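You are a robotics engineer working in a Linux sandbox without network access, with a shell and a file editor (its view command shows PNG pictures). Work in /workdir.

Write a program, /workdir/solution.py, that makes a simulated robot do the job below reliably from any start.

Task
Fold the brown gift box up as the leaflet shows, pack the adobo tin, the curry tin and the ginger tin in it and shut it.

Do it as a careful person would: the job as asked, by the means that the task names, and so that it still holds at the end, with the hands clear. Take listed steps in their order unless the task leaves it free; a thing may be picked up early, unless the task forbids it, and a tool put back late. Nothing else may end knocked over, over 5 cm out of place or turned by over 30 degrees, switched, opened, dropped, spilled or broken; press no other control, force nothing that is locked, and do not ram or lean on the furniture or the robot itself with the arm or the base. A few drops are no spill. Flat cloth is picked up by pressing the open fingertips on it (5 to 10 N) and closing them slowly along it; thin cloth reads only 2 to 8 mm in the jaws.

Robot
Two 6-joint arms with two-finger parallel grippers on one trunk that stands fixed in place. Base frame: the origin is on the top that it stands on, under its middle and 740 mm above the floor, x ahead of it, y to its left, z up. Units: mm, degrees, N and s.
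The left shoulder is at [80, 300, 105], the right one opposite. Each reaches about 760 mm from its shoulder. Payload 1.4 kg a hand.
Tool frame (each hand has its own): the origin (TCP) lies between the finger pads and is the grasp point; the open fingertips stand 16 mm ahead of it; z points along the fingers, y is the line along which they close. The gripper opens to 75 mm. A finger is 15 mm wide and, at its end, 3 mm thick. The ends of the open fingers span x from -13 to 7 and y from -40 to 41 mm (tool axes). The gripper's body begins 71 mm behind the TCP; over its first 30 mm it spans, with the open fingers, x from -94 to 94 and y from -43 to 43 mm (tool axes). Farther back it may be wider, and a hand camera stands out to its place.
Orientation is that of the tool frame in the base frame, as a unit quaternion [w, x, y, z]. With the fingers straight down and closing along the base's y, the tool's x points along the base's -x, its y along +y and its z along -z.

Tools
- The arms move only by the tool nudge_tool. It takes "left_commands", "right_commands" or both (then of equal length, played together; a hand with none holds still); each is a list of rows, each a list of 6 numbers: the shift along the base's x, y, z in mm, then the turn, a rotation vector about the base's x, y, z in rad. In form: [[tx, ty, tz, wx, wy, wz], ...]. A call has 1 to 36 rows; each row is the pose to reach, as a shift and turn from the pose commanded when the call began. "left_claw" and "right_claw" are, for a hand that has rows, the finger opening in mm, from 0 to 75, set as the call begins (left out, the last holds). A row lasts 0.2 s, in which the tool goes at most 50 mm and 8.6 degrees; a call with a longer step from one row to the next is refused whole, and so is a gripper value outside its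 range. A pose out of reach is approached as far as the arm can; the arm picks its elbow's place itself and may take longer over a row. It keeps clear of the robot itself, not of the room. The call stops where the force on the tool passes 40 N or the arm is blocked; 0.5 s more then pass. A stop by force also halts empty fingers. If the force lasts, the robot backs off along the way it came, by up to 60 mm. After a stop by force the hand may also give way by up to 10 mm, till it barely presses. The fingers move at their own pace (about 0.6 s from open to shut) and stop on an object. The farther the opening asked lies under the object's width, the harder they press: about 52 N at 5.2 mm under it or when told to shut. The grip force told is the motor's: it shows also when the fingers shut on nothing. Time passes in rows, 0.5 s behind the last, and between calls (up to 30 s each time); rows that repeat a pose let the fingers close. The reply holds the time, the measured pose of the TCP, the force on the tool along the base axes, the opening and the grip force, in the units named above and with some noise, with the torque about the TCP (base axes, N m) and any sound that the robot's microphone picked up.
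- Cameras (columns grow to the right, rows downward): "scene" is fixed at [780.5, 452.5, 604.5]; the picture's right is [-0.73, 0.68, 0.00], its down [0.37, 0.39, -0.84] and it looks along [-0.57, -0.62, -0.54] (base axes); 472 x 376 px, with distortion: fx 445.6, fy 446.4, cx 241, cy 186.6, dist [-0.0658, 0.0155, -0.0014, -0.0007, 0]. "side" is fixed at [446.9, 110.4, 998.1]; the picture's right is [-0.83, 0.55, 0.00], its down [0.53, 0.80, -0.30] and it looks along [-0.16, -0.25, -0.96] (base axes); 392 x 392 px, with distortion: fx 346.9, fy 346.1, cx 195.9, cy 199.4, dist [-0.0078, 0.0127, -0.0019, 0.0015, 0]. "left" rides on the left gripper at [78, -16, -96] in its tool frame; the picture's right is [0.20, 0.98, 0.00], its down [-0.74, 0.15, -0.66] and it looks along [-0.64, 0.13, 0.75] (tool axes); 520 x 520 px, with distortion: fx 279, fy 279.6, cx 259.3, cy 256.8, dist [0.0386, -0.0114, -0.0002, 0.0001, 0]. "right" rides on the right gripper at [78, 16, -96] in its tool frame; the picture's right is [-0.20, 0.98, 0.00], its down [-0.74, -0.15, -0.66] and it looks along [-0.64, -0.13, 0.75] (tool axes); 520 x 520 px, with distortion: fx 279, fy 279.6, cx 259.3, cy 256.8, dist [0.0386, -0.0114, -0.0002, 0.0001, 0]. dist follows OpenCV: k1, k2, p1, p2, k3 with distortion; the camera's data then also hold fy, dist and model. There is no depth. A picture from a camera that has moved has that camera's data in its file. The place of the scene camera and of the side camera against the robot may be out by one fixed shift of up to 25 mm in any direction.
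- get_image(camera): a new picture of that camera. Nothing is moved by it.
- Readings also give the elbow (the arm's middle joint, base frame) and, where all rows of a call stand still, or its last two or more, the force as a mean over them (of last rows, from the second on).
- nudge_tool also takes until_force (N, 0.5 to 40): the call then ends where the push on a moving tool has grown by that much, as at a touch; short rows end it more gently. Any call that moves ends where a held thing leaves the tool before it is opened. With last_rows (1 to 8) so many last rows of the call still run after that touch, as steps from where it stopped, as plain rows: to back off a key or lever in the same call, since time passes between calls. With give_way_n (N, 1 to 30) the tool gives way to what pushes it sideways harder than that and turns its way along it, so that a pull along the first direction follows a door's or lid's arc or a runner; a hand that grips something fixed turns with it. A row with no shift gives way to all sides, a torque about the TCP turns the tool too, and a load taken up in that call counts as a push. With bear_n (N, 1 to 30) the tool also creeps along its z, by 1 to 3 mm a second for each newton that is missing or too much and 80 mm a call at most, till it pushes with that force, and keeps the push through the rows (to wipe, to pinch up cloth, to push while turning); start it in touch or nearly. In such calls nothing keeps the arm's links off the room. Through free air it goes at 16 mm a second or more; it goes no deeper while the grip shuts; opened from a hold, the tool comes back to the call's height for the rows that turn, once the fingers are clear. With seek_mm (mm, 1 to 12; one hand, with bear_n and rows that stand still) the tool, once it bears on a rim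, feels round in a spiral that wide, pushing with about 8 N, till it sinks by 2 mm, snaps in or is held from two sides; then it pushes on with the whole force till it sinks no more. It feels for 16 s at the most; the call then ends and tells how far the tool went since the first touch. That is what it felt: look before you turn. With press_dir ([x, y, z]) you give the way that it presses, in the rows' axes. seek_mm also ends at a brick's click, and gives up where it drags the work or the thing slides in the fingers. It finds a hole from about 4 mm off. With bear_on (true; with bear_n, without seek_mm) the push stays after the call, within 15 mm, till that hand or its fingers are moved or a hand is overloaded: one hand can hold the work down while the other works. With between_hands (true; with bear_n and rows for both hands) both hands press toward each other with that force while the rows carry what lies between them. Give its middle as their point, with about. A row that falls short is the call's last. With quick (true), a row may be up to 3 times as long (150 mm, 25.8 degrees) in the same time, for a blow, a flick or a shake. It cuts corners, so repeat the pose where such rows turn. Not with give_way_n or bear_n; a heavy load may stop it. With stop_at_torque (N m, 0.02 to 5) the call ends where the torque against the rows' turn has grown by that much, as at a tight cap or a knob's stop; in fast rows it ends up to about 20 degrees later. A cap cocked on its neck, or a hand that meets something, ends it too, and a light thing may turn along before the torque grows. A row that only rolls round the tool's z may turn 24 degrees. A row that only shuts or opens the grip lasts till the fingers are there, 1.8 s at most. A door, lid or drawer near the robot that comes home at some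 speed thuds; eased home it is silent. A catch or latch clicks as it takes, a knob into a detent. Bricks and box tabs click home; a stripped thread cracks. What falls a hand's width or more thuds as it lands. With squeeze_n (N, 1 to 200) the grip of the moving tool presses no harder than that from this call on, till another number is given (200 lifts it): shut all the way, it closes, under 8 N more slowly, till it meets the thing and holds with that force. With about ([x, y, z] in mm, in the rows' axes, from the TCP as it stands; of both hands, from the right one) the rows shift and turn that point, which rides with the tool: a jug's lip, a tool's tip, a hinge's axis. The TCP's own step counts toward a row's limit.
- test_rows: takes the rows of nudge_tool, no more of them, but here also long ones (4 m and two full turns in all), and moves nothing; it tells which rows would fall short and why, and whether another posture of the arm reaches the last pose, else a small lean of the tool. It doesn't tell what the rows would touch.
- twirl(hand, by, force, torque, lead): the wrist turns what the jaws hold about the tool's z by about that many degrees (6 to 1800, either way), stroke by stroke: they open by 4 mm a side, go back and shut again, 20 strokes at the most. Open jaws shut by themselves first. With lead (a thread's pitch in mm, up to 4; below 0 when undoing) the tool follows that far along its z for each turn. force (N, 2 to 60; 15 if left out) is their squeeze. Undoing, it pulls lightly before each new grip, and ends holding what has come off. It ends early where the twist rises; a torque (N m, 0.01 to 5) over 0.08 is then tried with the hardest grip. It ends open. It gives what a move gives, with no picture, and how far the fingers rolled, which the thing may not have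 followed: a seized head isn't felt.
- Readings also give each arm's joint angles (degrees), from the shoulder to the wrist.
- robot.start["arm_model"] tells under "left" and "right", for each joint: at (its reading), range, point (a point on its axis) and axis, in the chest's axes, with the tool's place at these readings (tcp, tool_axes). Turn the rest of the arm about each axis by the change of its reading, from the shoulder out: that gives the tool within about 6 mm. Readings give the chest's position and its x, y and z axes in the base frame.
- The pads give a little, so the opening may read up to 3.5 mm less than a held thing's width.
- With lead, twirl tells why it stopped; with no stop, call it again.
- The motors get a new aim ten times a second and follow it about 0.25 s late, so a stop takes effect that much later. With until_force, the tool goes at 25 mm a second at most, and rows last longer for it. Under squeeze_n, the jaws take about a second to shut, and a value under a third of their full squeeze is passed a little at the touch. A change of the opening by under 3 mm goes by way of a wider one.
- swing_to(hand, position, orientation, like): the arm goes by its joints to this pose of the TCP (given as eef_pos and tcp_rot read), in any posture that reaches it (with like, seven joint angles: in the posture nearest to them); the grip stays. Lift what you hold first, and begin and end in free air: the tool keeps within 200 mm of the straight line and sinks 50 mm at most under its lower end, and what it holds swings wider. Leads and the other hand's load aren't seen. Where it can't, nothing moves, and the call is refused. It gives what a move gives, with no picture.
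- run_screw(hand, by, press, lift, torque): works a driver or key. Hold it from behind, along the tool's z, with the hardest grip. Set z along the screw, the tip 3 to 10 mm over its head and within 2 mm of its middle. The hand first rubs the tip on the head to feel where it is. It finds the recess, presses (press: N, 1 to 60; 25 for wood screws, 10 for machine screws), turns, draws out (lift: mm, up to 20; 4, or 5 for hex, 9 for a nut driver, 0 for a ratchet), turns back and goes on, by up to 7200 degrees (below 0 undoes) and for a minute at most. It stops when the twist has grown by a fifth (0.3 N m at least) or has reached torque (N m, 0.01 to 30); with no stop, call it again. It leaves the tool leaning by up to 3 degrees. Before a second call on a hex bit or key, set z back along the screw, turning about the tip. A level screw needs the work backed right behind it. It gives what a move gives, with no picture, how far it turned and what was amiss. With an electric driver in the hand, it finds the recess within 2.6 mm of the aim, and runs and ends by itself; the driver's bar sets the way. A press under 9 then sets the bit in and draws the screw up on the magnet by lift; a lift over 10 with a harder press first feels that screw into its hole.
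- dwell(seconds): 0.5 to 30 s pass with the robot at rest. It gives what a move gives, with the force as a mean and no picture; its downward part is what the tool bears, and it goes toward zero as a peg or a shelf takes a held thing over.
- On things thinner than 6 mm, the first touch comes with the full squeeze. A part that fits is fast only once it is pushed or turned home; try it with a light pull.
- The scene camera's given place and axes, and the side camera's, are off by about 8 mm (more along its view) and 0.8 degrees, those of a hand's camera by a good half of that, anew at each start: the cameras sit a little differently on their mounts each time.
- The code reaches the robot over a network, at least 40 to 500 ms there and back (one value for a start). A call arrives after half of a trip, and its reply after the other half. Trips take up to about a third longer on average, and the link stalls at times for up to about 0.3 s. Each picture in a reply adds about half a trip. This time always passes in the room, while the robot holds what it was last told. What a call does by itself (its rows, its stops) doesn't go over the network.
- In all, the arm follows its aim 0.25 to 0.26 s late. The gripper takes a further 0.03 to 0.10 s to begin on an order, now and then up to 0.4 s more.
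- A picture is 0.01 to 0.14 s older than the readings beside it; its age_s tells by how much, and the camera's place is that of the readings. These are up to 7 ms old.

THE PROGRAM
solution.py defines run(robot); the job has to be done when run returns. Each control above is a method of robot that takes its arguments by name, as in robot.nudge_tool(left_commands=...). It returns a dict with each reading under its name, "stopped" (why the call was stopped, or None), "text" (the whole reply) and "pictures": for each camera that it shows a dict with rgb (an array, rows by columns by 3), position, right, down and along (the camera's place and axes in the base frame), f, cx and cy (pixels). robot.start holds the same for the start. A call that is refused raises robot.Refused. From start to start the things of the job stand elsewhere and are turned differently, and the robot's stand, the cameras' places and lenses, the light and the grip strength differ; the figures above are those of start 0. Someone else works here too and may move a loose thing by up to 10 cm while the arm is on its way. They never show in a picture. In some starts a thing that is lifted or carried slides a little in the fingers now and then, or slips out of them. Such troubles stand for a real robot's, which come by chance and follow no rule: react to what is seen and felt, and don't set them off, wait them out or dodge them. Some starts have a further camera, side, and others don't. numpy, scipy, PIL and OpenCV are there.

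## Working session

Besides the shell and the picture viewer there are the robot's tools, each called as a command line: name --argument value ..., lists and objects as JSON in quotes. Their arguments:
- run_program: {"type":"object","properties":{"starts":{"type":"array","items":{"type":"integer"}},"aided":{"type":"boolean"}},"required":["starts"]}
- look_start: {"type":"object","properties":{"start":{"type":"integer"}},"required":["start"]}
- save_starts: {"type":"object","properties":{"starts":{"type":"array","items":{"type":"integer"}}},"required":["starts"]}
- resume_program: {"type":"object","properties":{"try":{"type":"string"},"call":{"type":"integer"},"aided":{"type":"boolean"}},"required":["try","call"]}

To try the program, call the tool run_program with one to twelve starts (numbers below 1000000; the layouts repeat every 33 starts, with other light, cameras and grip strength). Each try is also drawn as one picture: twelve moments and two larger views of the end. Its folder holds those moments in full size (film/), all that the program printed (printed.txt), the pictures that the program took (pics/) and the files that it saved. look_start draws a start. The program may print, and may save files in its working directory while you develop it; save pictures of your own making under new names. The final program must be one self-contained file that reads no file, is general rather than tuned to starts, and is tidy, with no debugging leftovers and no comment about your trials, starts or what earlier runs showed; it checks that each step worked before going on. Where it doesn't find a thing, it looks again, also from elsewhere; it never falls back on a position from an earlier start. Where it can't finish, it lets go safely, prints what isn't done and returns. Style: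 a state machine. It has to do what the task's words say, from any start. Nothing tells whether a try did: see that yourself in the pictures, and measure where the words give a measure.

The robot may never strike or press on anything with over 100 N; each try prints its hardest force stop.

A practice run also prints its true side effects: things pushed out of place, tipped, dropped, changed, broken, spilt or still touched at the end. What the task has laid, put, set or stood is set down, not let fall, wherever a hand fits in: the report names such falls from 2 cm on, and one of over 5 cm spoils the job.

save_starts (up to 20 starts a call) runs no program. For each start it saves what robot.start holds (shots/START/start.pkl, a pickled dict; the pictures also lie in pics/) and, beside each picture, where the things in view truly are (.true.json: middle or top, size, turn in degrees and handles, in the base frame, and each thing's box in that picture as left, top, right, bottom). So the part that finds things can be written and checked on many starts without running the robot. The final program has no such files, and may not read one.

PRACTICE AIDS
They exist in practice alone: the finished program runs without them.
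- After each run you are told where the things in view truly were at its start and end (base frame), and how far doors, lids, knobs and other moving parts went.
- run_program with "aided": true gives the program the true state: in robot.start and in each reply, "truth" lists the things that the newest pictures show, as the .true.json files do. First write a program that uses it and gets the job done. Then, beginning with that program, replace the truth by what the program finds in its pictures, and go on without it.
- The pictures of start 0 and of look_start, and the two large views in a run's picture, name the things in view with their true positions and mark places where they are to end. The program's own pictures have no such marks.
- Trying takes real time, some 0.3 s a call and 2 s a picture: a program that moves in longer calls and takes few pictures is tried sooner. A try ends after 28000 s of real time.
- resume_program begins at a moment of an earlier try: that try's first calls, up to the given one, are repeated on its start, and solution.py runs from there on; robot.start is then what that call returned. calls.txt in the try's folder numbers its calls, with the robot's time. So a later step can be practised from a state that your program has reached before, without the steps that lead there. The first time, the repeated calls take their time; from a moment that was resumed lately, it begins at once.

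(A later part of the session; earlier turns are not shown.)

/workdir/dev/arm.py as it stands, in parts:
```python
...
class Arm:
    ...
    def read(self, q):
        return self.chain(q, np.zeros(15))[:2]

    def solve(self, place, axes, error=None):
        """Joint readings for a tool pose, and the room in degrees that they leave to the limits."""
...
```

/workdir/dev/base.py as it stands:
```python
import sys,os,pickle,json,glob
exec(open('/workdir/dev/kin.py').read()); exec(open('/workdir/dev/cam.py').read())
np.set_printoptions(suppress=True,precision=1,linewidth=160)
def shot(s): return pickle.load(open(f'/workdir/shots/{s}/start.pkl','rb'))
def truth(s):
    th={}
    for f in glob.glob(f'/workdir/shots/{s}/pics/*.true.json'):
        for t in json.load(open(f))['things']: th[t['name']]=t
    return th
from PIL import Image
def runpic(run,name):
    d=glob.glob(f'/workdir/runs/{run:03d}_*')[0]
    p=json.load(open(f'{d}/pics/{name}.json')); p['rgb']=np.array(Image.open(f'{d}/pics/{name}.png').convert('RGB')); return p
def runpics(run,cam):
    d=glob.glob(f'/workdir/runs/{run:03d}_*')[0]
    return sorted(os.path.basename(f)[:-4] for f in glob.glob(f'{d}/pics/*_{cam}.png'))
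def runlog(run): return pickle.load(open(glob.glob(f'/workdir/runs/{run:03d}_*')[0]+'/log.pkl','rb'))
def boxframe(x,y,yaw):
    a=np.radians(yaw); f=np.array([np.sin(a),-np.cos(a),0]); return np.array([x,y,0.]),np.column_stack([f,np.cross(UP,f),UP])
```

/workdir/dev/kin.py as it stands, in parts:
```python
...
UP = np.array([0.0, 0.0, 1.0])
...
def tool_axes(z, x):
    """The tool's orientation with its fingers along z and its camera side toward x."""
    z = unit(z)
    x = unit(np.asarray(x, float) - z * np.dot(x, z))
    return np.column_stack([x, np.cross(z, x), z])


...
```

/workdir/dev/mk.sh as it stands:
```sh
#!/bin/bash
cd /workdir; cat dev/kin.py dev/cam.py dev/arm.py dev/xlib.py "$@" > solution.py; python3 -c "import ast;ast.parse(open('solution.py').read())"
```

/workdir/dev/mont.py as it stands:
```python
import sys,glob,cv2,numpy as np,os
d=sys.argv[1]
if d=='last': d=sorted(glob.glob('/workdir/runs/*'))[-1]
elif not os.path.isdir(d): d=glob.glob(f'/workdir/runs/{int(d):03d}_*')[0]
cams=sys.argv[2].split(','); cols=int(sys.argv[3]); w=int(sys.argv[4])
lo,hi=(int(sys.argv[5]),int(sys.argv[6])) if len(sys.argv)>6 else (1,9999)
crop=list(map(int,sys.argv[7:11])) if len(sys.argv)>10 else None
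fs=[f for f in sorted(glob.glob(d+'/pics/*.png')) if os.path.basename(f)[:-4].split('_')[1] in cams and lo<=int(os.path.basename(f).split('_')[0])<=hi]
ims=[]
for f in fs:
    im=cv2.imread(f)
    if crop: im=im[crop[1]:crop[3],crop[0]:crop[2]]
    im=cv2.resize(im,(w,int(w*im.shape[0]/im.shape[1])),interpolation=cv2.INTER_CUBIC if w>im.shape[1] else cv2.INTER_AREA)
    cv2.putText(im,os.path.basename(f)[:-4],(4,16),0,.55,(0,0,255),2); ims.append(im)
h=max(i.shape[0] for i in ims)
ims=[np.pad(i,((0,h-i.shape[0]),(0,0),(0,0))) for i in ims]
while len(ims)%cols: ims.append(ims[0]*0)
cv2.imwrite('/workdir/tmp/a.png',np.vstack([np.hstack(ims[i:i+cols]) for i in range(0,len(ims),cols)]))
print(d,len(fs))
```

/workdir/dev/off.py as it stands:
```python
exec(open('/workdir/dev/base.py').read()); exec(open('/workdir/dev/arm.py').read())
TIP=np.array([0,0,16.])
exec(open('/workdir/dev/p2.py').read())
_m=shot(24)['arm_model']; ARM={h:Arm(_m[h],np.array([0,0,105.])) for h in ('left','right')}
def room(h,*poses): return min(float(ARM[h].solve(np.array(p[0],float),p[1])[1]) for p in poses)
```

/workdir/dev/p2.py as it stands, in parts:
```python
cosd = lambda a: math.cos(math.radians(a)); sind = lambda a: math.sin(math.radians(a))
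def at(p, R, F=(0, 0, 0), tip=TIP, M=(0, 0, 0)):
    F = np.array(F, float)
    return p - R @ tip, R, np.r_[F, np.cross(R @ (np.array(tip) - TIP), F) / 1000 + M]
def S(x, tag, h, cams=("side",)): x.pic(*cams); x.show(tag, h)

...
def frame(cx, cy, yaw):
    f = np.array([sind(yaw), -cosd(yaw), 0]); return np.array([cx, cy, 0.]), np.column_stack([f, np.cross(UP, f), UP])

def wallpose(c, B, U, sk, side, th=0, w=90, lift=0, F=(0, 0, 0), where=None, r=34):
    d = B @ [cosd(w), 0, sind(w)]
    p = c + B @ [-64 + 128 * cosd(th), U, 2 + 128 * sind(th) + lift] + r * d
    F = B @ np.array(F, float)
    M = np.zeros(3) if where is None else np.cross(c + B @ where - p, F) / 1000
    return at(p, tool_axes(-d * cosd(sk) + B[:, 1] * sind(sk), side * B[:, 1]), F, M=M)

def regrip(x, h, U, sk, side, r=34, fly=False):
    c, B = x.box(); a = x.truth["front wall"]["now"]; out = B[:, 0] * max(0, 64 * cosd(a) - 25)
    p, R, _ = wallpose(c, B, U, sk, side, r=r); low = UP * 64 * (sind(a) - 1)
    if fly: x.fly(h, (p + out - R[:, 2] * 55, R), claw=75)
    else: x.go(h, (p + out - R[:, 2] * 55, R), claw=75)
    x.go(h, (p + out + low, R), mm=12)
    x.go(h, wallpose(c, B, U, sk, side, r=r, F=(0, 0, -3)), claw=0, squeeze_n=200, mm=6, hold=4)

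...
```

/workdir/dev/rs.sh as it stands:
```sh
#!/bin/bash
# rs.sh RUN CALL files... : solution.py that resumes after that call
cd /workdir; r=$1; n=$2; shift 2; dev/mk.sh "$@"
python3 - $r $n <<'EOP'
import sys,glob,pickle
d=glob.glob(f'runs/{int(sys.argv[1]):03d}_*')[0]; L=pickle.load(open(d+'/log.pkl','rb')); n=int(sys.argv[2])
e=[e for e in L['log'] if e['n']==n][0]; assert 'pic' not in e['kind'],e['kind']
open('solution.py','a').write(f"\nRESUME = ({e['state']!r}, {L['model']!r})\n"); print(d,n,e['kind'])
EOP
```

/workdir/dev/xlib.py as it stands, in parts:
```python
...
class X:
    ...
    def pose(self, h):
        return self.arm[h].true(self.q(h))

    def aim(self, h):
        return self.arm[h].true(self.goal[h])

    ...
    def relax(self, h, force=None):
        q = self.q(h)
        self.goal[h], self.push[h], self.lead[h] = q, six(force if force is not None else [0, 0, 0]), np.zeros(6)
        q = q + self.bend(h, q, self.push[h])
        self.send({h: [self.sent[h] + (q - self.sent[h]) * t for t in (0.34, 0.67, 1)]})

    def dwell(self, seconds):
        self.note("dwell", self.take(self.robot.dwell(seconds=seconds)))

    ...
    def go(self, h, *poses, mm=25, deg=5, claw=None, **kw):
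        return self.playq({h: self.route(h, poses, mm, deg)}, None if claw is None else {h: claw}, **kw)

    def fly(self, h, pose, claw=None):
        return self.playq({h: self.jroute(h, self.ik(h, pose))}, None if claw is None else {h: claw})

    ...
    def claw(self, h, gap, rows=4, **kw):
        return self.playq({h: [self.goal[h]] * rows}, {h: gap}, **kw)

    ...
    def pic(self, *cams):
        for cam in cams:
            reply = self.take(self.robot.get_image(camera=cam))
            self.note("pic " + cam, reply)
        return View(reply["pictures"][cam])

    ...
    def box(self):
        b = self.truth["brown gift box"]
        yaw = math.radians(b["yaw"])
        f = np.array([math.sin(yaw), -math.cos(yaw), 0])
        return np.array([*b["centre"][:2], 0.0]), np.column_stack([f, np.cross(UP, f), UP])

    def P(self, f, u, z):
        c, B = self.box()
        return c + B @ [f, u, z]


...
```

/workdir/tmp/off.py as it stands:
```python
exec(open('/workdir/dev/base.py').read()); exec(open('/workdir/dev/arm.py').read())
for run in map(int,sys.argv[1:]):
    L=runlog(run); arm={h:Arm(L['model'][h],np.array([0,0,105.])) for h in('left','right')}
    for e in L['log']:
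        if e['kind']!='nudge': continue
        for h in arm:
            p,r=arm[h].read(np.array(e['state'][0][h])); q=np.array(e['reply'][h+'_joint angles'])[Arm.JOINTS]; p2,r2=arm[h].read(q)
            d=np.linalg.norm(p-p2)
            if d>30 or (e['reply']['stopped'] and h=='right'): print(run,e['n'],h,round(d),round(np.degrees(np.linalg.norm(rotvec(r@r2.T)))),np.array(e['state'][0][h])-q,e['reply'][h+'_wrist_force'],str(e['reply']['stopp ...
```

View /workdir/start0/pics/000_scene.png

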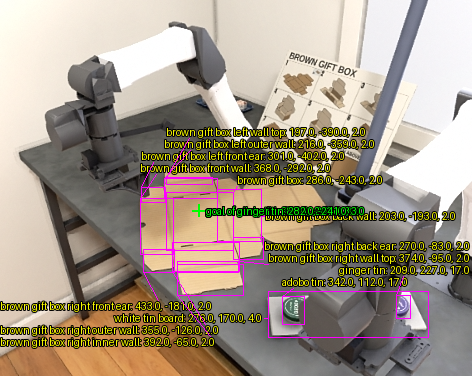

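View /workdir/start0/pics/000_side.png

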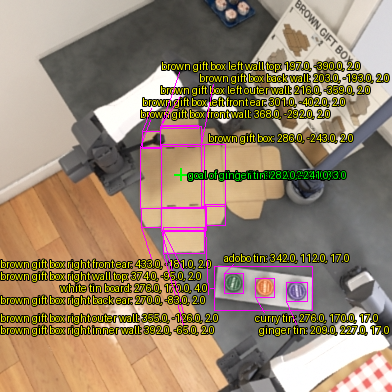

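```bash
cd /workdir; cat > dev/e21.py <<'EOF'
def main(x):
    x.pic("side"); h = "right"; g = "left"; U = 55; sk = -38
    c0, B0 = x.box(); c, B = frame(385, -195, 102)
    x.go(g, wallpose(c0, B0, U, sk, 1, lift=5), wallpose(c, B, U, sk, 1, lift=5), wallpose(c, B, U, sk, 1, F=(0, 0, -3)), mm=15); S(x, "moved", g)
    c, B = x.box(); f, u = B[:, 0], B[:, 1]
    R = tool_axes(-UP + 0.3 * u + 0.3 * f, -u - f); p = x.P(-172, -45, 3)
    x.fly(h, at(p + UP * 70, R)[:2], claw=0); x.go(h, at(p + UP * 10, R), at(p, R), at(p, R, -UP * 15), mm=15); S(x, "N press", h, ("side", "scene"))
    T = lambda th, w, F=(0, 0, 0), s=0: wallpose(c + f * s, B, U, sk, 1, th, w, F=F)
    x.go(g, T(0, 90), T(20, 90, (-1, 0, -1)), T(45, 90, (-3, 0, -2)), mm=15); S(x, "45", g, ("side", "scene"))
    x.go(g, T(70, 95, (-4, 0, -5)), T(95, 108, (-3, 0, -12)), mm=15); S(x, "95", g, ("side", "scene"))
    x.go(h, at(p, R), at(p - R[:, 2] * 30, R), at(p + UP * 90 - u * 170 + f * 20, tool_axes(R[:, 2], -f))); S(x, "N off", h)
    s = 410 - (c[0] - 64)
    x.go(g, T(105, 118, (-1, 0, -10)), T(115, 128, (1, 0, -6), s * .2), T(120, 132, (1, 0, -5), s * .9), mm=15); S(x, "120", g, ("side", "scene"))
    x.go(g, T(135, 145, (0, 0, -5), s), T(150, 157, (0, 0, -5), s), mm=15); S(x, "150", g, ("side", "scene"))
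    x.dwell(30)
    x.go(g, T(125, 140, (0, 0, -2), s), T(90, 120, (0, 0, -1), s), T(60, 100, (0, 0, -1), s - 64), T(30, 90, (0, 0, -1), s - 111), T(0, 90, (0, 0, -4), s - 128), mm=15); S(x, "down", g, ("side", "scene"))
EOF
cat > tmp/s4.py <<'EOF'
exec(open('/workdir/dev/off.py').read())
U=55;sk=-38
for cx,cy,yaw in ((385,-195,102),(385,-195,90),(370,-195,102)):
    c,B=frame(cx,cy,yaw); f,u=B[:,0],B[:,1]
    T = lambda th, w, F=(0, 0, 0), s=0: wallpose(c + f * s, B, U, sk, 1, th, w, F=F)
    s=410-(c[0]-64)
    print([round(room('left',p)) for p in (T(0,90),T(20,90),T(45,90),T(70,95),T(95,108),T(120,132,s=s),T(150,157,s=s),T(90,120,s=s),T(60,100,s=s-64),T(30,90,s=s-111),T(0,90,s=s-128))])
    R = tool_axes(-UP + 0.3 * u + 0.3 * f, -u - f); p=c+B@[-172,-45,3]
    print([round(room('right',q)) for q in (at(p+UP*70,R),at(p,R),at(p + UP * 90 - u * 170 + f * 20, tool_axes(R[:, 2], -f)))])
EOF
python3 tmp/s4.py
```

```text
[49, 40, 30, 35, 45, 60, 34, 54, 38, 40, 54]
[24, 25, 13]
[11, -6, -7, 29, 47, 73, 49, 55, 24, 14, 44]
[29, 21, 16]
[52, 43, 36, 37, 45, 60, 34, 54, 38, 41, 55]
[22, 23, 13]
```

```bash
cd /workdir; dev/rs.sh 39 68 dev/p2.py dev/e21.py
```

```text
runs/039_start24 68 nudge
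```

resume_program --try "039_start24" --call 68 --aided true

```text
start 24: the program ran to its end; ended at 172 s after 25 calls; force stops 0; side effects: gift box front is still touched; gift box flap is still touched; picture: runs/042_start24/film.png
truly, at the start (base frame, mm): brown gift box middle [325.0, 6.0, 2.0], turned 112.0 degrees; adobo tin middle [277.0, 308.0, 17.0], turned 20.0 degrees; brown gift box inside top [321.0, 4.0, 3.0], turned 112.0 degrees; curry tin middle [234.0, 385.0, 17.0], turned 29.0 degrees; ginger tin middle [192.0, 462.0, 17.0], turned 38.0 degrees; brown gift box left inner wall middle [401.0, -187.0, 2.0], turned to 0.0 degrees (shut 90.0, open 0.0); brown gift box left wall top middle [388.0, -154.0, 2.0], turned to 0.0 degrees (shut 90.0, open 0.0); brown gift box left outer wall middle [375.0, -121.0, 2.0], turned to 0.0 degrees (shut 90.0, open 0.0); brown gift box left back ear middle [284.0, -149.0, 2.0], turned to 0.0 degrees (shut 90.0, open 0.0); brown gift box left front ear middle [461.0, -79.0, 2.0], turned to -0.0 degrees (shut 90.0, open 0.0); white tin board middle [234.0, 385.0, 4.0], turned 29.0 degrees; brown gift box left lid wing middle [189.0, -173.0, 2.0], turned to 0.0 degrees (shut 90.0, open 0.0); brown gift box back wall middle [235.0, -30.0, 2.0], turned to -0.0 degrees (shut 90.0, open 0.0); brown gift box front wall middle [414.0, 41.0, 2.0], turned to 0.0 degrees (shut 90.0, open 0.0); brown gift box lid middle [147.0, -65.0, 2.0], turned to -0.0 degrees (shut 90.0, open 0.0); brown gift box tuck flap middle [62.0, -99.0, 2.0], turned to -0.0 degrees (shut 90.0, open 0.0)
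truly, at the end (base frame, mm): brown gift box middle [355.0, -218.0, 2.0], turned 101.0 degrees; adobo tin middle [277.0, 308.0, 17.0], turned 20.0 degrees; brown gift box inside top [351.0, -219.0, 3.0], turned 101.0 degrees; curry tin middle [234.0, 385.0, 17.0], turned 29.0 degrees; ginger tin middle [192.0, 462.0, 17.0], turned 38.0 degrees; brown gift box right front ear middle [393.0, -80.0, 33.0], turned to 0.8 degrees (shut 90.0, open 0.0); brown gift box front wall middle [418.0, -206.0, 34.0], turned to 89.9 degrees (shut 90.0, open 0.0); brown gift box right outer wall middle [329.0, -85.0, 2.0], turned to 0.2 degrees (shut 90.0, open 0.0); brown gift box right wall top middle [323.0, -50.0, 2.0], turned to -0.1 degrees (shut 90.0, open 0.0); brown gift box left back ear middle [286.0, -363.0, 5.0], turned to 1.2 degrees (shut 90.0, open 0.0); brown gift box left lid wing middle [189.0, -369.0, 17.0], turned to 1.3 degrees (shut 90.0, open 0.0); brown gift box right inner wall middle [316.0, -15.0, 2.0], turned to -0.0 degrees (shut 90.0, open 0.0); brown gift box left inner wall middle [394.0, -422.0, 3.0], turned to 0.1 degrees (shut 90.0, open 0.0); brown gift box right back ear middle [237.0, -110.0, 5.0], turned to 0.4 degrees (shut 90.0, open 0.0); brown gift box left wall top middle [387.0, -387.0, 2.0], turned to 0.0 degrees (shut 90.0, open 0.0); brown gift box back wall middle [260.0, -237.0, 4.0], turned to 5.1 degrees (shut 90.0, open 0.0)
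truly, parts that move: brown gift box left inner wall turns from 90 (shut) to 0 (open) degrees: 0 at the start, 0 to 0.1 on the way, 0.1 at the end; brown gift box left wall top turns from 90 (shut) to 0 (open) degrees: 0 at the start, 0 to 0 on the way, 0 at the end; brown gift box left outer wall turns from 90 (shut) to 0 (open) degrees: 0 at the start, -0.1 to 1.2 on the way, 1.2 at the end; brown gift box left back ear turns from 90 (shut) to 0 (open) degrees: 0 at the start, 0 to 1.3 on the way, 1.2 at the end; brown gift box left front ear turns from 90 (shut) to 0 (open) degrees: -0 at the start, -0 to 48.2 on the way, 9.7 at the end; brown gift box left lid wing turns from 90 (shut) to 0 (open) degrees: 0 at the start, 0 to 1.3 on the way, 1.3 at the end; brown gift box back wall turns from 90 (shut) to 0 (open) degrees: -0 at the start, -0 to 97.1 on the way, 5.1 at the end; brown gift box front wall turns from 90 (shut) to 0 (open) degrees: 0 at the start, 0 to 89.9 on the way, 89.9 at the end
71 moved l tip=[70.3 62.2 34.4] err=[-7.6 -6.6 -1.6] rot=[-1.  2. -2.] gap=2 box 370,-208,2 y99 t0 bw=2 fw=87 lbe=1 lfe=48 low=1 rfe=1
   !! 73 ["d as far as the arm can: row 10 (row 10: the arm would meet the robot's body; short by 9.0 mm and 2.0 degrees)"]
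75 N press r tip=[-182.   -42.4    3.4] err=[-9.2 -0.4  0.4] rot=[-0.  3. -0.] gap=0 box 370,-208,2 y100 t0 fw=87 lbe=1 lfe=48 llw=1 low=1 rfe=1
78 45 l tip=[ 51.5  56.7 128.4] err=[12.2 -2.3  1.9] rot=[-1. -2. -1.] gap=2 box 358,-214,58 y99 t33 bw=13 fw=59 lbe=1 lfe=48 llw=1 low=1 l=20 rfe=1
81 95 l tip=[-20.4  59.1 157.5] err=[-6.1  1.2 -4.4] rot=[ 0.  1. -1.] gap=2 box 300,-222,65 y99 t97 bw=97 fw=11 lbe=1 lfe=48 llw=1 low=1 rfe=1
83 N off r tip=[ -66.8 -210.8   96.8] err=[12.9  1.5  3.8] rot=[-2. -2. -0.] gap=0 box 299,-222,65 y99 t99 bw=97 fw=9 lbe=1 lfe=9 llw=1 rfe=1
86 120 l tip=[ -5.4  59.2 147.9] err=[5.8 1.3 9.8] rot=[-0. -1. -0.] gap=2 box 325,-218,64 y99 t76 bw=97 fw=58 lbe=1 lfe=10 llw=1 rfe=1 row=-1
89 150 l tip=[-33.9  58.3 134.2] err=[ 4.9 -1.5 54.9] rot=[-2. -6.  2.] gap=3 box 310,-221,65 y101 t89 bw=89 fw=75 lbe=1 lfe=10 llw=1 low=1 rfe=1 row=-6
93 down l tip=[65.1 59.2 35. ] err=[ 6.5 -1.3 -1. ] rot=[-0. -0.  1.] gap=2 box 355,-218,2 y101 t0 bw=5 fw=90 lbe=1 lfe=10 llw=1 low=1 rfe=1
```

```bash
cd /workdir; rm -f tmp/a.png; python3 dev/mont.py last scene 3 470; ls runs/042_start24/pics | head -40
```

```text
/workdir/runs/042_start24 6
093_side.json
093_side.png
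095_side.json
095_side.png
099_side.json
099_side.png
100_scene.json
100_scene.png
102_side.json
102_side.png
103_scene.json
103_scene.png
105_side.json
105_side.png
106_scene.json
106_scene.png
108_side.json
108_side.png
111_side.json
111_side.png
112_scene.json
112_scene.png
114_side.json
114_side.png
115_scene.json
115_scene.png
119_side.json
119_side.png
120_scene.json
120_scene.png
```

View /workdir/tmp/a.png

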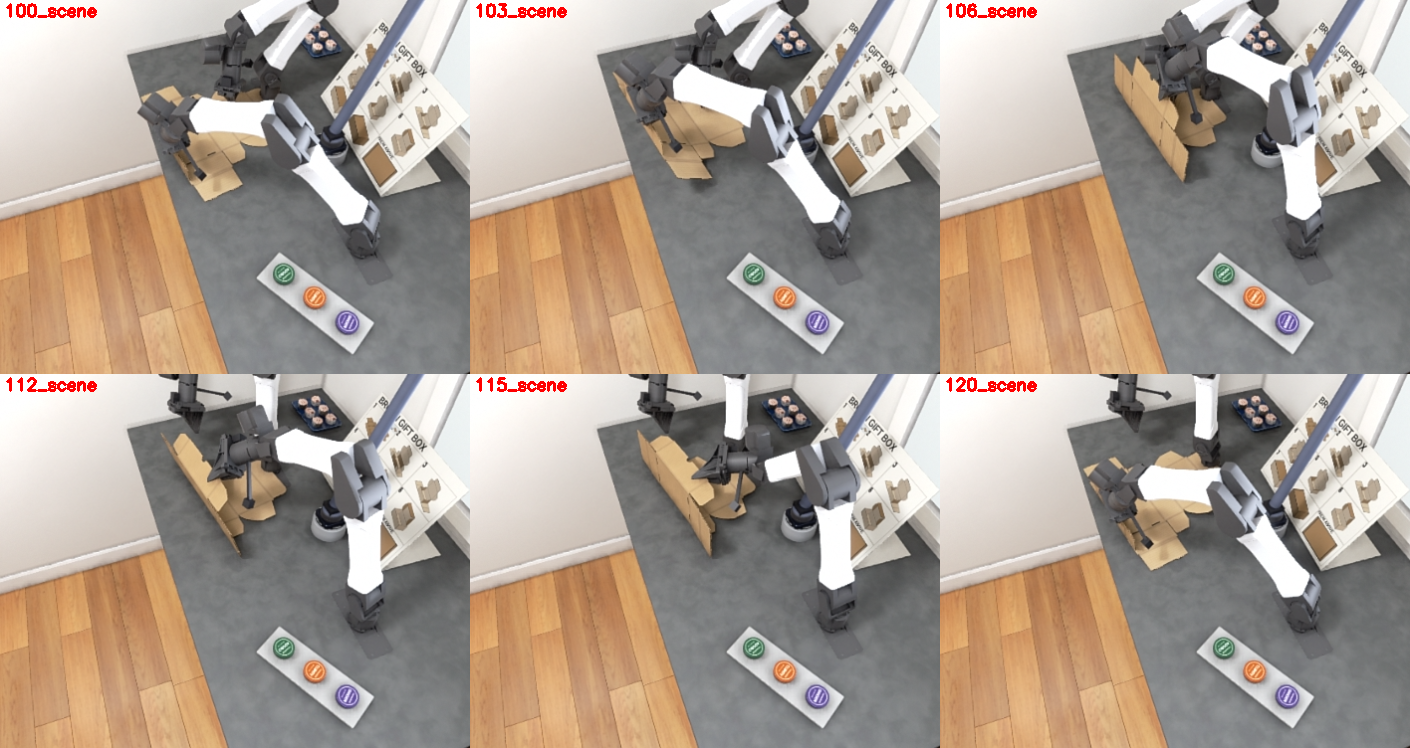

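```bash
cd /workdir
cat >> dev/p2.py <<'EOF'

def lidpose(c, B, sg, phi, lam=0, U=85, d=62, dip=0, sk=0, F=(0, 0, 0), M=(0, 0, 0), dn=0, tip=TIP):
    f, u = B[:, 0], B[:, 1]; way = lambda a: -f * cosd(a) + UP * sind(a)
    d2, n = way(phi + lam), way(phi + lam + 90)
    p = c - 64 * f + 2 * UP + 65 * way(phi) + d * d2 + sg * U * u + dn * n
    z = (-sg * u * cosd(sk) - d2 * sind(sk)) * cosd(dip) - n * sind(dip)
    return at(p, tool_axes(z, d2), B @ np.array(F, float), tip, B @ np.array(M, float))
EOF
cat > tmp/s4.py <<'EOF'
exec(open('/workdir/dev/off.py').read())
for cx,cy,yaw in ((320,-200,270),(320,-280,270),(300,-280,285),(320,-110,270),(320,-200,290),(280,-200,270)):
    c,B=frame(cx,cy,yaw)
    print(cx,cy,yaw,[round(room('left',p)) for p in (lidpose(c,B,-1,0,U=170,dip=35,dn=25),lidpose(c,B,-1,0,U=145,dip=35,dn=22),lidpose(c,B,-1,27,10,U=135,dip=5),lidpose(c,B,-1,27,10),*[lidpose(c,B,-1,a) for a in (60,90,120,155)])],
      'N',[round(room('right',wallpose(c,B,0,0,1,w=w))) for w in (90,60,45,30)], 'F wall',[round(room('left',wallpose(c,B,-55,38,s))) for s in (1,-1)])
for y0 in (-110,-200,-280):
  print([round(room('right',wallpose(*frame(330,y0+80*sind(a-90),a),0,0,1))) for a in range(90,291,20)])
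EOF
python3 tmp/s4.py
```

```text
320 -200 270 [-24, -21, -16, -9, -32, -62, -32, -4] N [29, 27, 18, 13] F wall [-35, 64]
320 -280 270 [-14, -11, -14, -9, -32, -62, -32, 3] N [28, 18, 7, -1] F wall [-40, 55]
300 -280 285 [5, 6, -12, -9, -32, -62, -32, 0] N [26, 15, -11, -22] F wall [-60, 58]
320 -110 270 [-41, -36, -22, -9, -32, -62, -32, -15] N [29, 43, 36, 28] F wall [-25, 59]
320 -200 290 [0, 2, -12, -9, -32, -62, -32, -12] N [29, 18, 6, -5] F wall [-61, 67]
280 -200 270 [-21, -18, -16, -9, -32, -62, -32, -9] N [28, 26, 21, 20] F wall [-40, 67]
[4, 18, 18, 14, 12, 13, 16, 21, 25, 28, 29]
[18, 25, 23, 22, 21, 22, 24, 27, 29, 29, 28]
[27, 26, 26, 25, 25, 26, 28, 29, 29, 29, 12]
```

```bash
cd /workdir; sed -i 's/return at(p, tool_axes(z, d2), B @/return at(p, tool_axes(z, -d2), B @/' dev/p2.py
cat > tmp/s4.py <<'EOF'
exec(open('/workdir/dev/off.py').read())
for sk in (0,20):
 for cx,cy,yaw in ((320,-200,270),(320,-280,270),(300,-280,285),(320,-110,270),(320,-200,290),(280,-200,270),(280,-110,270)):
    c,B=frame(cx,cy,yaw); L=lambda *a,**k: lidpose(c,B,-1,*a,d=78,**k)
    print(sk,cx,cy,yaw,[round(room('left',p)) for p in (L(0,U=170,dip=35,dn=25),L(0,U=145,dip=35,dn=22),L(27,10,U=135,dip=5,sk=sk),L(27,10,sk=sk),*[L(a,sk=sk) for a in (60,90,120,155)])])
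c,B=frame(320,-200,270)
for p in (L(0,U=170,dip=35,dn=25),L(27,10),L(60),L(90),L(120),L(155)): print(ARM['left'].solve(p[0],p[1]))
EOF
python3 tmp/s4.py
```

```text
0 320 -200 270 [20, 13, 23, 24, 27, 34, 24, -5]
0 320 -280 270 [-13, -27, 31, 31, 35, 41, 29, 6]
0 300 -280 285 [51, 52, 31, 29, 34, 34, 26, 7]
0 320 -110 270 [32, 32, 13, 15, 17, 22, 20, -20]
0 320 -200 290 [47, 49, 25, 21, 28, 30, 22, -3]
0 280 -200 270 [38, 39, 24, 26, 30, 33, 22, -9]
0 280 -110 270 [34, 35, 14, 16, 19, 25, 16, -28]
20 320 -200 270 [20, 13, -6, -25, 24, 41, 45, 14]
20 320 -280 270 [-13, -27, -30, -65, 13, 47, 61, 23]
20 300 -280 285 [51, 52, 33, 31, 45, 68, 58, 30]
20 320 -110 270 [32, 32, -23, -36, 18, 32, 32, 4]
20 320 -200 290 [47, 49, 28, 27, 41, 55, 43, 22]
20 280 -200 270 [38, 39, 17, 15, 26, 44, 40, 12]
20 280 -110 270 [34, 35, 14, 10, 19, 34, 26, 0]
(array([19.5, 64.7, 43.4, 46.4, 39.4, 31.6]), np.float64(20.25188403164604))
(array([ 25.9,  59. ,  77.3, -46.4,  25.9,  53. ]), np.float64(23.88991462366468))
(array([ 29.1,  41.2,  96.2, -47.4,  29.1,  30. ]), np.float64(27.129821745049057))
(array([ 35.7,  24. , 118.2, -52.3,  35.7,   0. ]), np.float64(33.684003304284204))
(array([ 45.3,  16.1, 138.2, -64.3,  45.3, -30. ]), np.float64(23.739335356093704))
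(array([ 56.4,  31.9, 151.4, -93.3,  56.4, -65. ]), np.float64(-5.294091227362117))
```

```bash
cd /workdir; cat > dev/e22.py <<'EOF'
def main(x):
    x.pic("side"); h = "right"; g = "left"
    c, B = x.box(); p, R, _ = wallpose(c, B, 0, 0, 1)
    x.fly(h, (p + np.array([20, 0, 50]), R), claw=75)
    regrip(x, h, 0, 0, 1); S(x, "N grip", h)
    yaw0 = x.truth["brown gift box"]["yaw"]
    W = lambda a, F=(0, 0, -1.5), M=0: (*wallpose(*frame(310, -200 + 60 * sind(min(180, a - 90)), a), 0, 0, 1, F=F)[:2], np.r_[F, 0, 0, M])
    x.go(h, *[W(a, M=0.1) for a in np.arange(yaw0, 190, 20)], mm=20, deg=7); S(x, "half", h, ("side", "scene"))
    x.go(h, *[W(a, M=0.1) for a in np.linspace(200, 288, 5)], W(288, (0, 0, -5)), mm=20, deg=7); S(x, "turned", h, ("side", "scene"))
    c, B = x.box(); L = lambda *a, **k: lidpose(c, B, -1, *a, d=78, **k)
    x.fly(g, L(0, U=175, dip=35, dn=70)[:2], claw=75)
    x.go(g, L(0, U=180, dip=35, dn=14), L(0, U=145, dip=35, dn=14), mm=15); S(x, "under", g, ("side", "scene", g))
    x.go(g, L(25, 10, U=128, dip=10, dn=25, sk=10), L(25, 10, U=128, dn=28, sk=20), L(25, 10, U=80, dn=28, sk=20), mm=15); S(x, "in", g, ("side", "scene", g))
    x.go(g, L(25, 5, U=80, sk=20), claw=0, squeeze_n=200, mm=8, hold=4); S(x, "grip", g, ("side", "scene"))
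    x.go(g, *[L(a, U=80, sk=20) for a in (45, 70)], L(95, U=80, sk=20, F=(0, 0, -5)), mm=20); S(x, "95", g, ("side", "scene"))
EOF
dev/rs.sh 38 59 dev/p2.py dev/e22.py
```

```text
runs/038_start24 59 nudge
```

resume_program --try "038_start24" --call 59 --aided true

```text
start 24: the program ran to its end; ended at 124 s after 16 calls; force stops 1, the hardest at 40 N; side effects: gift box front is still touched; picture: runs/043_start24/film.png
truly, at the start (base frame, mm): brown gift box middle [325.0, 6.0, 2.0], turned 112.0 degrees; adobo tin middle [277.0, 308.0, 17.0], turned 20.0 degrees; brown gift box inside top [321.0, 4.0, 3.0], turned 112.0 degrees; curry tin middle [234.0, 385.0, 17.0], turned 29.0 degrees; ginger tin middle [192.0, 462.0, 17.0], turned 38.0 degrees; brown gift box left inner wall middle [401.0, -187.0, 2.0], turned to 0.0 degrees (shut 90.0, open 0.0); brown gift box left wall top middle [388.0, -154.0, 2.0], turned to 0.0 degrees (shut 90.0, open 0.0); brown gift box left outer wall middle [375.0, -121.0, 2.0], turned to 0.0 degrees (shut 90.0, open 0.0); brown gift box left back ear middle [284.0, -149.0, 2.0], turned to 0.0 degrees (shut 90.0, open 0.0); brown gift box left front ear middle [461.0, -79.0, 2.0], turned to -0.0 degrees (shut 90.0, open 0.0); white tin board middle [234.0, 385.0, 4.0], turned 29.0 degrees; brown gift box left lid wing middle [189.0, -173.0, 2.0], turned to 0.0 degrees (shut 90.0, open 0.0); brown gift box back wall middle [235.0, -30.0, 2.0], turned to -0.0 degrees (shut 90.0, open 0.0); brown gift box front wall middle [414.0, 41.0, 2.0], turned to 0.0 degrees (shut 90.0, open 0.0); brown gift box lid middle [147.0, -65.0, 2.0], turned to -0.0 degrees (shut 90.0, open 0.0); brown gift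 box tuck flap middle [62.0, -99.0, 2.0], turned to -0.0 degrees (shut 90.0, open 0.0)
truly, at the end (base frame, mm): brown gift box middle [308.0, -205.0, 13.0], turned -74.0 degrees; adobo tin middle [277.0, 308.0, 17.0], turned 20.0 degrees; brown gift box inside top [312.0, -204.0, 14.0], turned -74.0 degrees; curry tin middle [234.0, 385.0, 17.0], turned 29.0 degrees; ginger tin middle [192.0, 462.0, 17.0], turned 38.0 degrees; brown gift box front wall middle [247.0, -223.0, 53.0], turned to 82.7 degrees (shut 90.0, open 0.0); brown gift box left lid wing middle [459.0, -39.0, 3.0], turned to 0.9 degrees (shut 90.0, open 0.0); brown gift box left front ear middle [234.0, -102.0, 53.0], turned to 48.0 degrees (shut 90.0, open 0.0); brown gift box right front ear middle [283.0, -346.0, 51.0], turned to 0.8 degrees (shut 90.0, open 0.0); brown gift box left back ear middle [363.0, -55.0, 6.0], turned to 0.8 degrees (shut 90.0, open 0.0); brown gift box left outer wall middle [270.0, -74.0, 14.0], turned to 0.1 degrees (shut 90.0, open 0.0); brown gift box right outer wall middle [346.0, -335.0, 12.0], turned to 0.0 degrees (shut 90.0, open 0.0); brown gift box back wall middle [400.0, -178.0, 4.0], turned to 4.5 degrees (shut 90.0, open 0.0); brown gift box lid middle [491.0, -151.0, 1.0], turned to 1.2 degrees (shut 90.0, open 0.0); brown gift box left wall top middle [260.0, -40.0, 14.0], turned to -0.1 degrees (shut 90.0, open 0.0); brown gift box tuck flap middle [579.0, -126.0, 0.0], turned to 0.1 degrees (shut 90.0, open 0.0)
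truly, parts that move: brown gift box left inner wall turns from 90 (shut) to 0 (open) degrees: 0 at the start, 0 to 0.1 on the way, -0 at the end; brown gift box left wall top turns from 90 (shut) to 0 (open) degrees: 0 at the start, -0.1 to 0 on the way, -0.1 at the end; brown gift box left outer wall turns from 90 (shut) to 0 (open) degrees: 0 at the start, 0 to 0.1 on the way, 0.1 at the end; brown gift box left back ear turns from 90 (shut) to 0 (open) degrees: 0 at the start, 0 to 0.9 on the way, 0.8 at the end; brown gift box left front ear turns from 90 (shut) to 0 (open) degrees: -0 at the start, -0 to 48.6 on the way, 48 at the end; brown gift box left lid wing turns from 90 (shut) to 0 (open) degrees: 0 at the start, 0 to 0.9 on the way, 0.9 at the end; brown gift box back wall turns from 90 (shut) to 0 (open) degrees: -0 at the start, -0 to 4.5 on the way, 4.5 at the end; brown gift box front wall turns from 90 (shut) to 0 (open) degrees: 0 at the start, 0 to 82.7 on the way, 82.7 at the end
65 N grip r tip=[66.5  0.2 28.9] err=[-5.5 -1.6 -7.1] rot=[-0.  2. -1.] gap=2 box 310,-200,9 y92 t5 bw=3 fw=83 lfe=48 rfe=1
68 half r tip=[65.9 -1.2 33.1] err=[-3.5  3.9 -2.9] rot=[1. 1. 0.] gap=2 box 303,-145,13 y171 t7 bw=4 fw=82 lfe=48 rfe=1
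71 turned r tip=[62.4 -1.4 32.8] err=[ 1.8  0.6 -3.2] rot=[-0. -0. -2.] gap=2 box 308,-205,14 y-74 t7 bw=4 fw=82 lbe=1 lfe=48 rfe=1
STOPPED 73 stopped in row 9 (left hand): the force on the tool passed its limit at 40 N (the readings are from after the stop); the commanded pose is now the measured one
box 308,-205,13 y-74 t7 bw=4 fw=83 lbe=1 lfe=48 llw=1 l=1 rfe=1
UNREACHABLE stopped
```

```bash
cd /workdir; rm -f tmp/a.png; python3 dev/mont.py last scene,side 3 470
```

```text
/workdir/runs/043_start24 8
```

View /workdir/tmp/a.png

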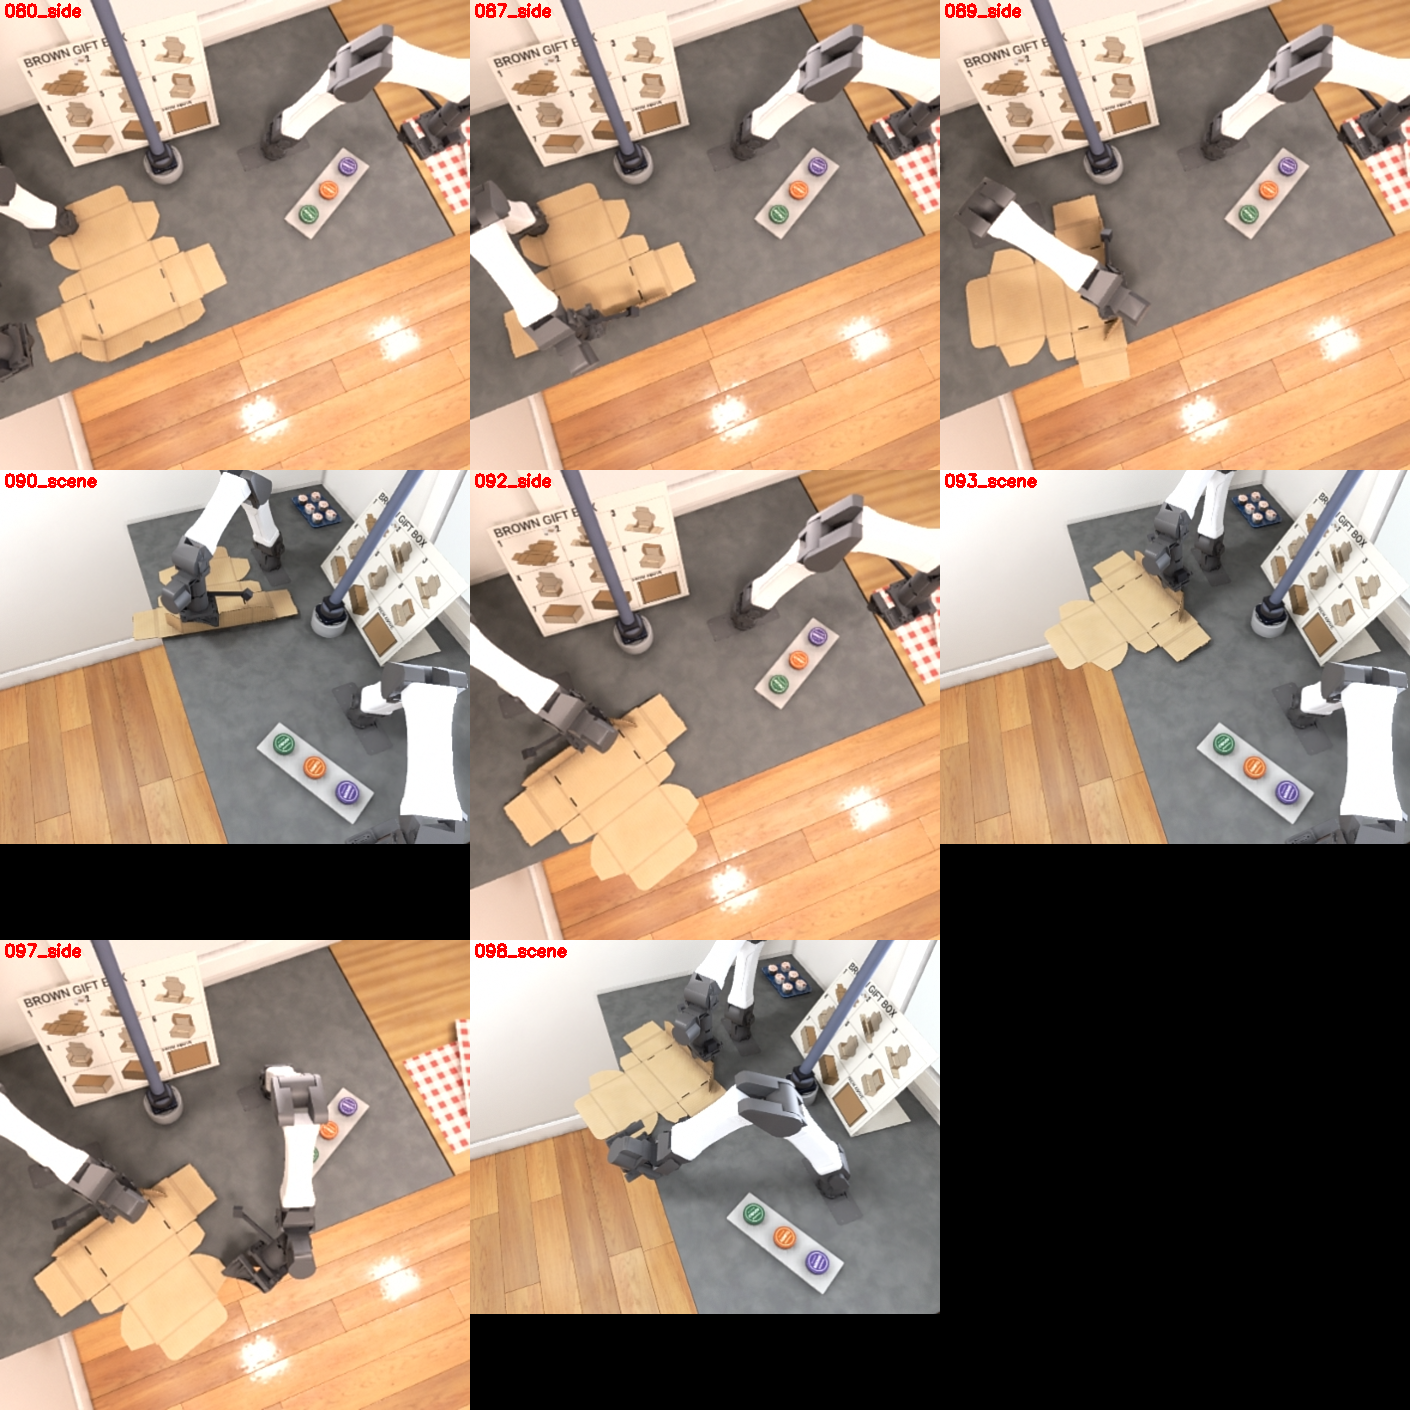

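```bash
cd /workdir; cat > dev/e22.py <<'EOF'
def seat(x, h, depth=35, force=8):
    p, R = x.aim(h); x.go(h, (p - UP * depth, R), mm=4, until_force=force)
    p, R = x.pose(h); x.go(h, (p, R, -UP * 6))
def main(x):
    x.pic("side"); h = "right"; g = "left"
    x.go(h, wallpose(*frame(355, -205, 288), 0, 0, 1), mm=15); seat(x, h); S(x, "seat", h)
    c, B = x.box(); L = lambda *a, **k: lidpose(c, B, -1, *a, d=78, **k)
    x.fly(g, L(0, U=175, dip=35, dn=70)[:2], claw=75)
    x.go(g, L(0, U=180, dip=35, dn=14), L(0, U=145, dip=35, dn=14), mm=15); S(x, "under", g, ("side", "scene", g))
    x.go(g, L(25, 10, U=128, dip=10, dn=25, sk=10), L(25, 10, U=128, dn=28, sk=20), L(25, 10, U=80, dn=28, sk=20), mm=15); S(x, "in", g, ("side", "scene", g))
    x.go(g, L(25, 5, U=80, sk=20), claw=0, squeeze_n=200, mm=8, hold=4); S(x, "grip", g, ("side", "scene"))
    x.go(g, *[L(a, U=80, sk=20) for a in (45, 70)], L(95, U=80, sk=20, F=(0, 0, -5)), mm=20); S(x, "95", g, ("side", "scene"))
EOF
dev/rs.sh 43 69 dev/p2.py dev/e22.py
```

```text
runs/043_start24 69 nudge
```

resume_program --try "043_start24" --call 69 --aided true

```text
start 24: the program ran to its end; ended at 143 s after 20 calls; force stops 0; side effects: gift box front is still touched; picture: runs/044_start24/film.png
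truly, at the start (base frame, mm): brown gift box middle [325.0, 6.0, 2.0], turned 112.0 degrees; adobo tin middle [277.0, 308.0, 17.0], turned 20.0 degrees; brown gift box inside top [321.0, 4.0, 3.0], turned 112.0 degrees; curry tin middle [234.0, 385.0, 17.0], turned 29.0 degrees; ginger tin middle [192.0, 462.0, 17.0], turned 38.0 degrees; brown gift box left inner wall middle [401.0, -187.0, 2.0], turned to 0.0 degrees (shut 90.0, open 0.0); brown gift box left wall top middle [388.0, -154.0, 2.0], turned to 0.0 degrees (shut 90.0, open 0.0); brown gift box left outer wall middle [375.0, -121.0, 2.0], turned to 0.0 degrees (shut 90.0, open 0.0); brown gift box left back ear middle [284.0, -149.0, 2.0], turned to 0.0 degrees (shut 90.0, open 0.0); brown gift box left front ear middle [461.0, -79.0, 2.0], turned to -0.0 degrees (shut 90.0, open 0.0); white tin board middle [234.0, 385.0, 4.0], turned 29.0 degrees; brown gift box left lid wing middle [189.0, -173.0, 2.0], turned to 0.0 degrees (shut 90.0, open 0.0); brown gift box back wall middle [235.0, -30.0, 2.0], turned to -0.0 degrees (shut 90.0, open 0.0); brown gift box front wall middle [414.0, 41.0, 2.0], turned to 0.0 degrees (shut 90.0, open 0.0); brown gift box lid middle [147.0, -65.0, 2.0], turned to -0.0 degrees (shut 90.0, open 0.0); brown gift box tuck flap middle [62.0, -99.0, 2.0], turned to -0.0 degrees (shut 90.0, open 0.0)
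truly, at the end (base frame, mm): brown gift box middle [357.0, -207.0, 2.0], turned -72.0 degrees; adobo tin middle [277.0, 308.0, 17.0], turned 20.0 degrees; brown gift box inside top [361.0, -206.0, 3.0], turned -72.0 degrees; curry tin middle [234.0, 385.0, 17.0], turned 29.0 degrees; ginger tin middle [192.0, 462.0, 17.0], turned 38.0 degrees; brown gift box front wall middle [296.0, -227.0, 34.0], turned to 89.2 degrees (shut 90.0, open 0.0); brown gift box left outer wall middle [315.0, -78.0, 2.0], turned to 0.2 degrees (shut 90.0, open 0.0); brown gift box left front ear middle [279.0, -107.0, 33.0], turned to 47.9 degrees (shut 90.0, open 0.0); brown gift box left back ear middle [407.0, -55.0, 2.0], turned to 1.0 degrees (shut 90.0, open 0.0); brown gift box left wall top middle [303.0, -44.0, 2.0], turned to -0.1 degrees (shut 90.0, open 0.0); brown gift box right front ear middle [337.0, -349.0, 33.0], turned to 0.7 degrees (shut 90.0, open 0.0); brown gift box left inner wall middle [292.0, -10.0, 2.0], turned to -0.1 degrees (shut 90.0, open 0.0); brown gift box right outer wall middle [400.0, -336.0, 2.0], turned to 0.1 degrees (shut 90.0, open 0.0); brown gift box back wall middle [449.0, -177.0, 2.0], turned to -0.0 degrees (shut 90.0, open 0.0); brown gift box left lid wing middle [504.0, -36.0, 2.0], turned to 1.2 degrees (shut 90.0, open 0.0); brown gift box right wall top middle [411.0, -370.0, 2.0], turned to -0.1 degrees (shut 90.0, open 0.0)
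truly, parts that move: brown gift box left inner wall turns from 90 (shut) to 0 (open) degrees: 0 at the start, -0.1 to 0.1 on the way, -0.1 at the end; brown gift box left wall top turns from 90 (shut) to 0 (open) degrees: 0 at the start, -0.1 to 0 on the way, -0.1 at the end; brown gift box left outer wall turns from 90 (shut) to 0 (open) degrees: 0 at the start, 0 to 0.3 on the way, 0.2 at the end; brown gift box left back ear turns from 90 (shut) to 0 (open) degrees: 0 at the start, 0 to 1 on the way, 1 at the end; brown gift box left front ear turns from 90 (shut) to 0 (open) degrees: -0 at the start, -0 to 48.6 on the way, 47.9 at the end; brown gift box left lid wing turns from 90 (shut) to 0 (open) degrees: 0 at the start, 0 to 1.2 on the way, 1.2 at the end; brown gift box back wall turns from 90 (shut) to 0 (open) degrees: -0 at the start, -0 to 5 on the way, -0 at the end; brown gift box front wall turns from 90 (shut) to 0 (open) degrees: 0 at the start, 0 to 89.2 on the way, 89.2 at the end
STOPPED 72 stopped in row 10 (right hand): the force on the tool changed by as much as was asked; the commanded pose now lies on the row's line, as far along as the tool got
74 seat r tip=[63.1 -2.3  7.3] err=[ 0.1 -0.9 -1. ] rot=[-0. -0.  0.] gap=2 box 357,-207,2 y-72 t0 fw=89 lbe=1 lfe=48 rbe=1 rfe=1
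79 under l tip=[-203.5 -144.7   15.1] err=[ 3.5  0.3 -0.9] rot=[ 0. -0.  0.] gap=75 box 357,-207,2 y-72 t0 fw=89 lbe=1 lfe=48 llw=1 rbe=1 rfe=1
83 in l tip=[-170.5  -79.1  100. ] err=[0.3 0.9 2.9] rot=[ 1.  1. -0.] gap=75 box 357,-207,2 y-72 t0 fw=89 lbe=1 lfe=48 llw=1 rbe=1 rfe=1
86 grip l tip=[-189.8  -81.2   69.1] err=[ 0.6 -1.2  0.6] rot=[-0. -0.  0.] gap=0 box 357,-207,2 y-72 t0 fw=89 lbe=1 lfe=48 llw=1 rbe=1 rfe=1
89 95 l tip=[-44.3 -99.3  92.3] err=[  7.2 -19.3 -52.2] rot=[-9. -4.  1.] gap=0 box 357,-207,2 y-72 t0 fw=89 lbe=1 lfe=48 llw=1 rbe=1 rfe=1
```

```bash
cd /workdir; cat >> dev/p2.py <<'EOF'
def seat(x, h, depth=35, force=8):
    p, R = x.aim(h); x.go(h, (p - UP * depth, R), mm=4, until_force=force)
    p, R = x.pose(h); x.go(h, (p, R, -UP * 6))
EOF
cat > dev/e22.py <<'EOF'
def main(x):
    x.pic("side"); h = "right"; g = "left"; low = (0, 37.5, 16)
    c, B = x.box(); L = lambda *a, **k: lidpose(c, B, -1, *a, d=78, **k)
    x.fly(g, L(0, U=185, dip=35, dn=50, tip=low)[:2], claw=75)
    x.go(g, L(0, U=180, dip=35, dn=-16, tip=low), L(0, U=122, dip=35, dn=-16, tip=low), mm=15); S(x, "under", g, ("side", "scene", g))
    x.go(g, L(25, 10, U=118, dip=15, dn=-5, sk=10, tip=low), L(25, 10, U=115, dn=-5, sk=20, dip=5, tip=low), L(25, 10, U=80, dn=-8, sk=20, tip=low), mm=15); S(x, "in", g, ("side", "scene", g))
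    x.go(g, L(25, 5, U=80, sk=20), claw=0, squeeze_n=200, mm=8, hold=4); S(x, "grip", g, ("side", "scene"))
    x.go(g, *[L(a, U=80, sk=20) for a in (45, 70)], L(95, U=80, sk=20, F=(0, 0, -3)), mm=20); S(x, "95", g, ("side", "scene"))
    x.relax(h); x.claw(h, 60); p, R = x.aim(h); x.go(h, (p + UP * 85, R), (p + [0, -220, 110], R)); S(x, "N off", g)
    x.go(g, *[L(a, U=80, sk=20, F=(0, 0, -4), M=(0, .3, 0)) for a in (110, 130, 152)], mm=20); S(x, "152", g, ("side", "scene"))
    x.dwell(30)
    x.go(g, L(120, U=80, sk=20, F=(0, 0, -2)), L(88, U=80, sk=20), mm=20); x.claw(g, 60)
    p, R = x.aim(g); x.go(g, (p - R[:, 2] * 100, R)); S(x, "off", g, ("side", "scene"))
EOF
dev/rs.sh 44 73 dev/p2.py dev/e22.py
```

```text
runs/044_start24 73 nudge
```

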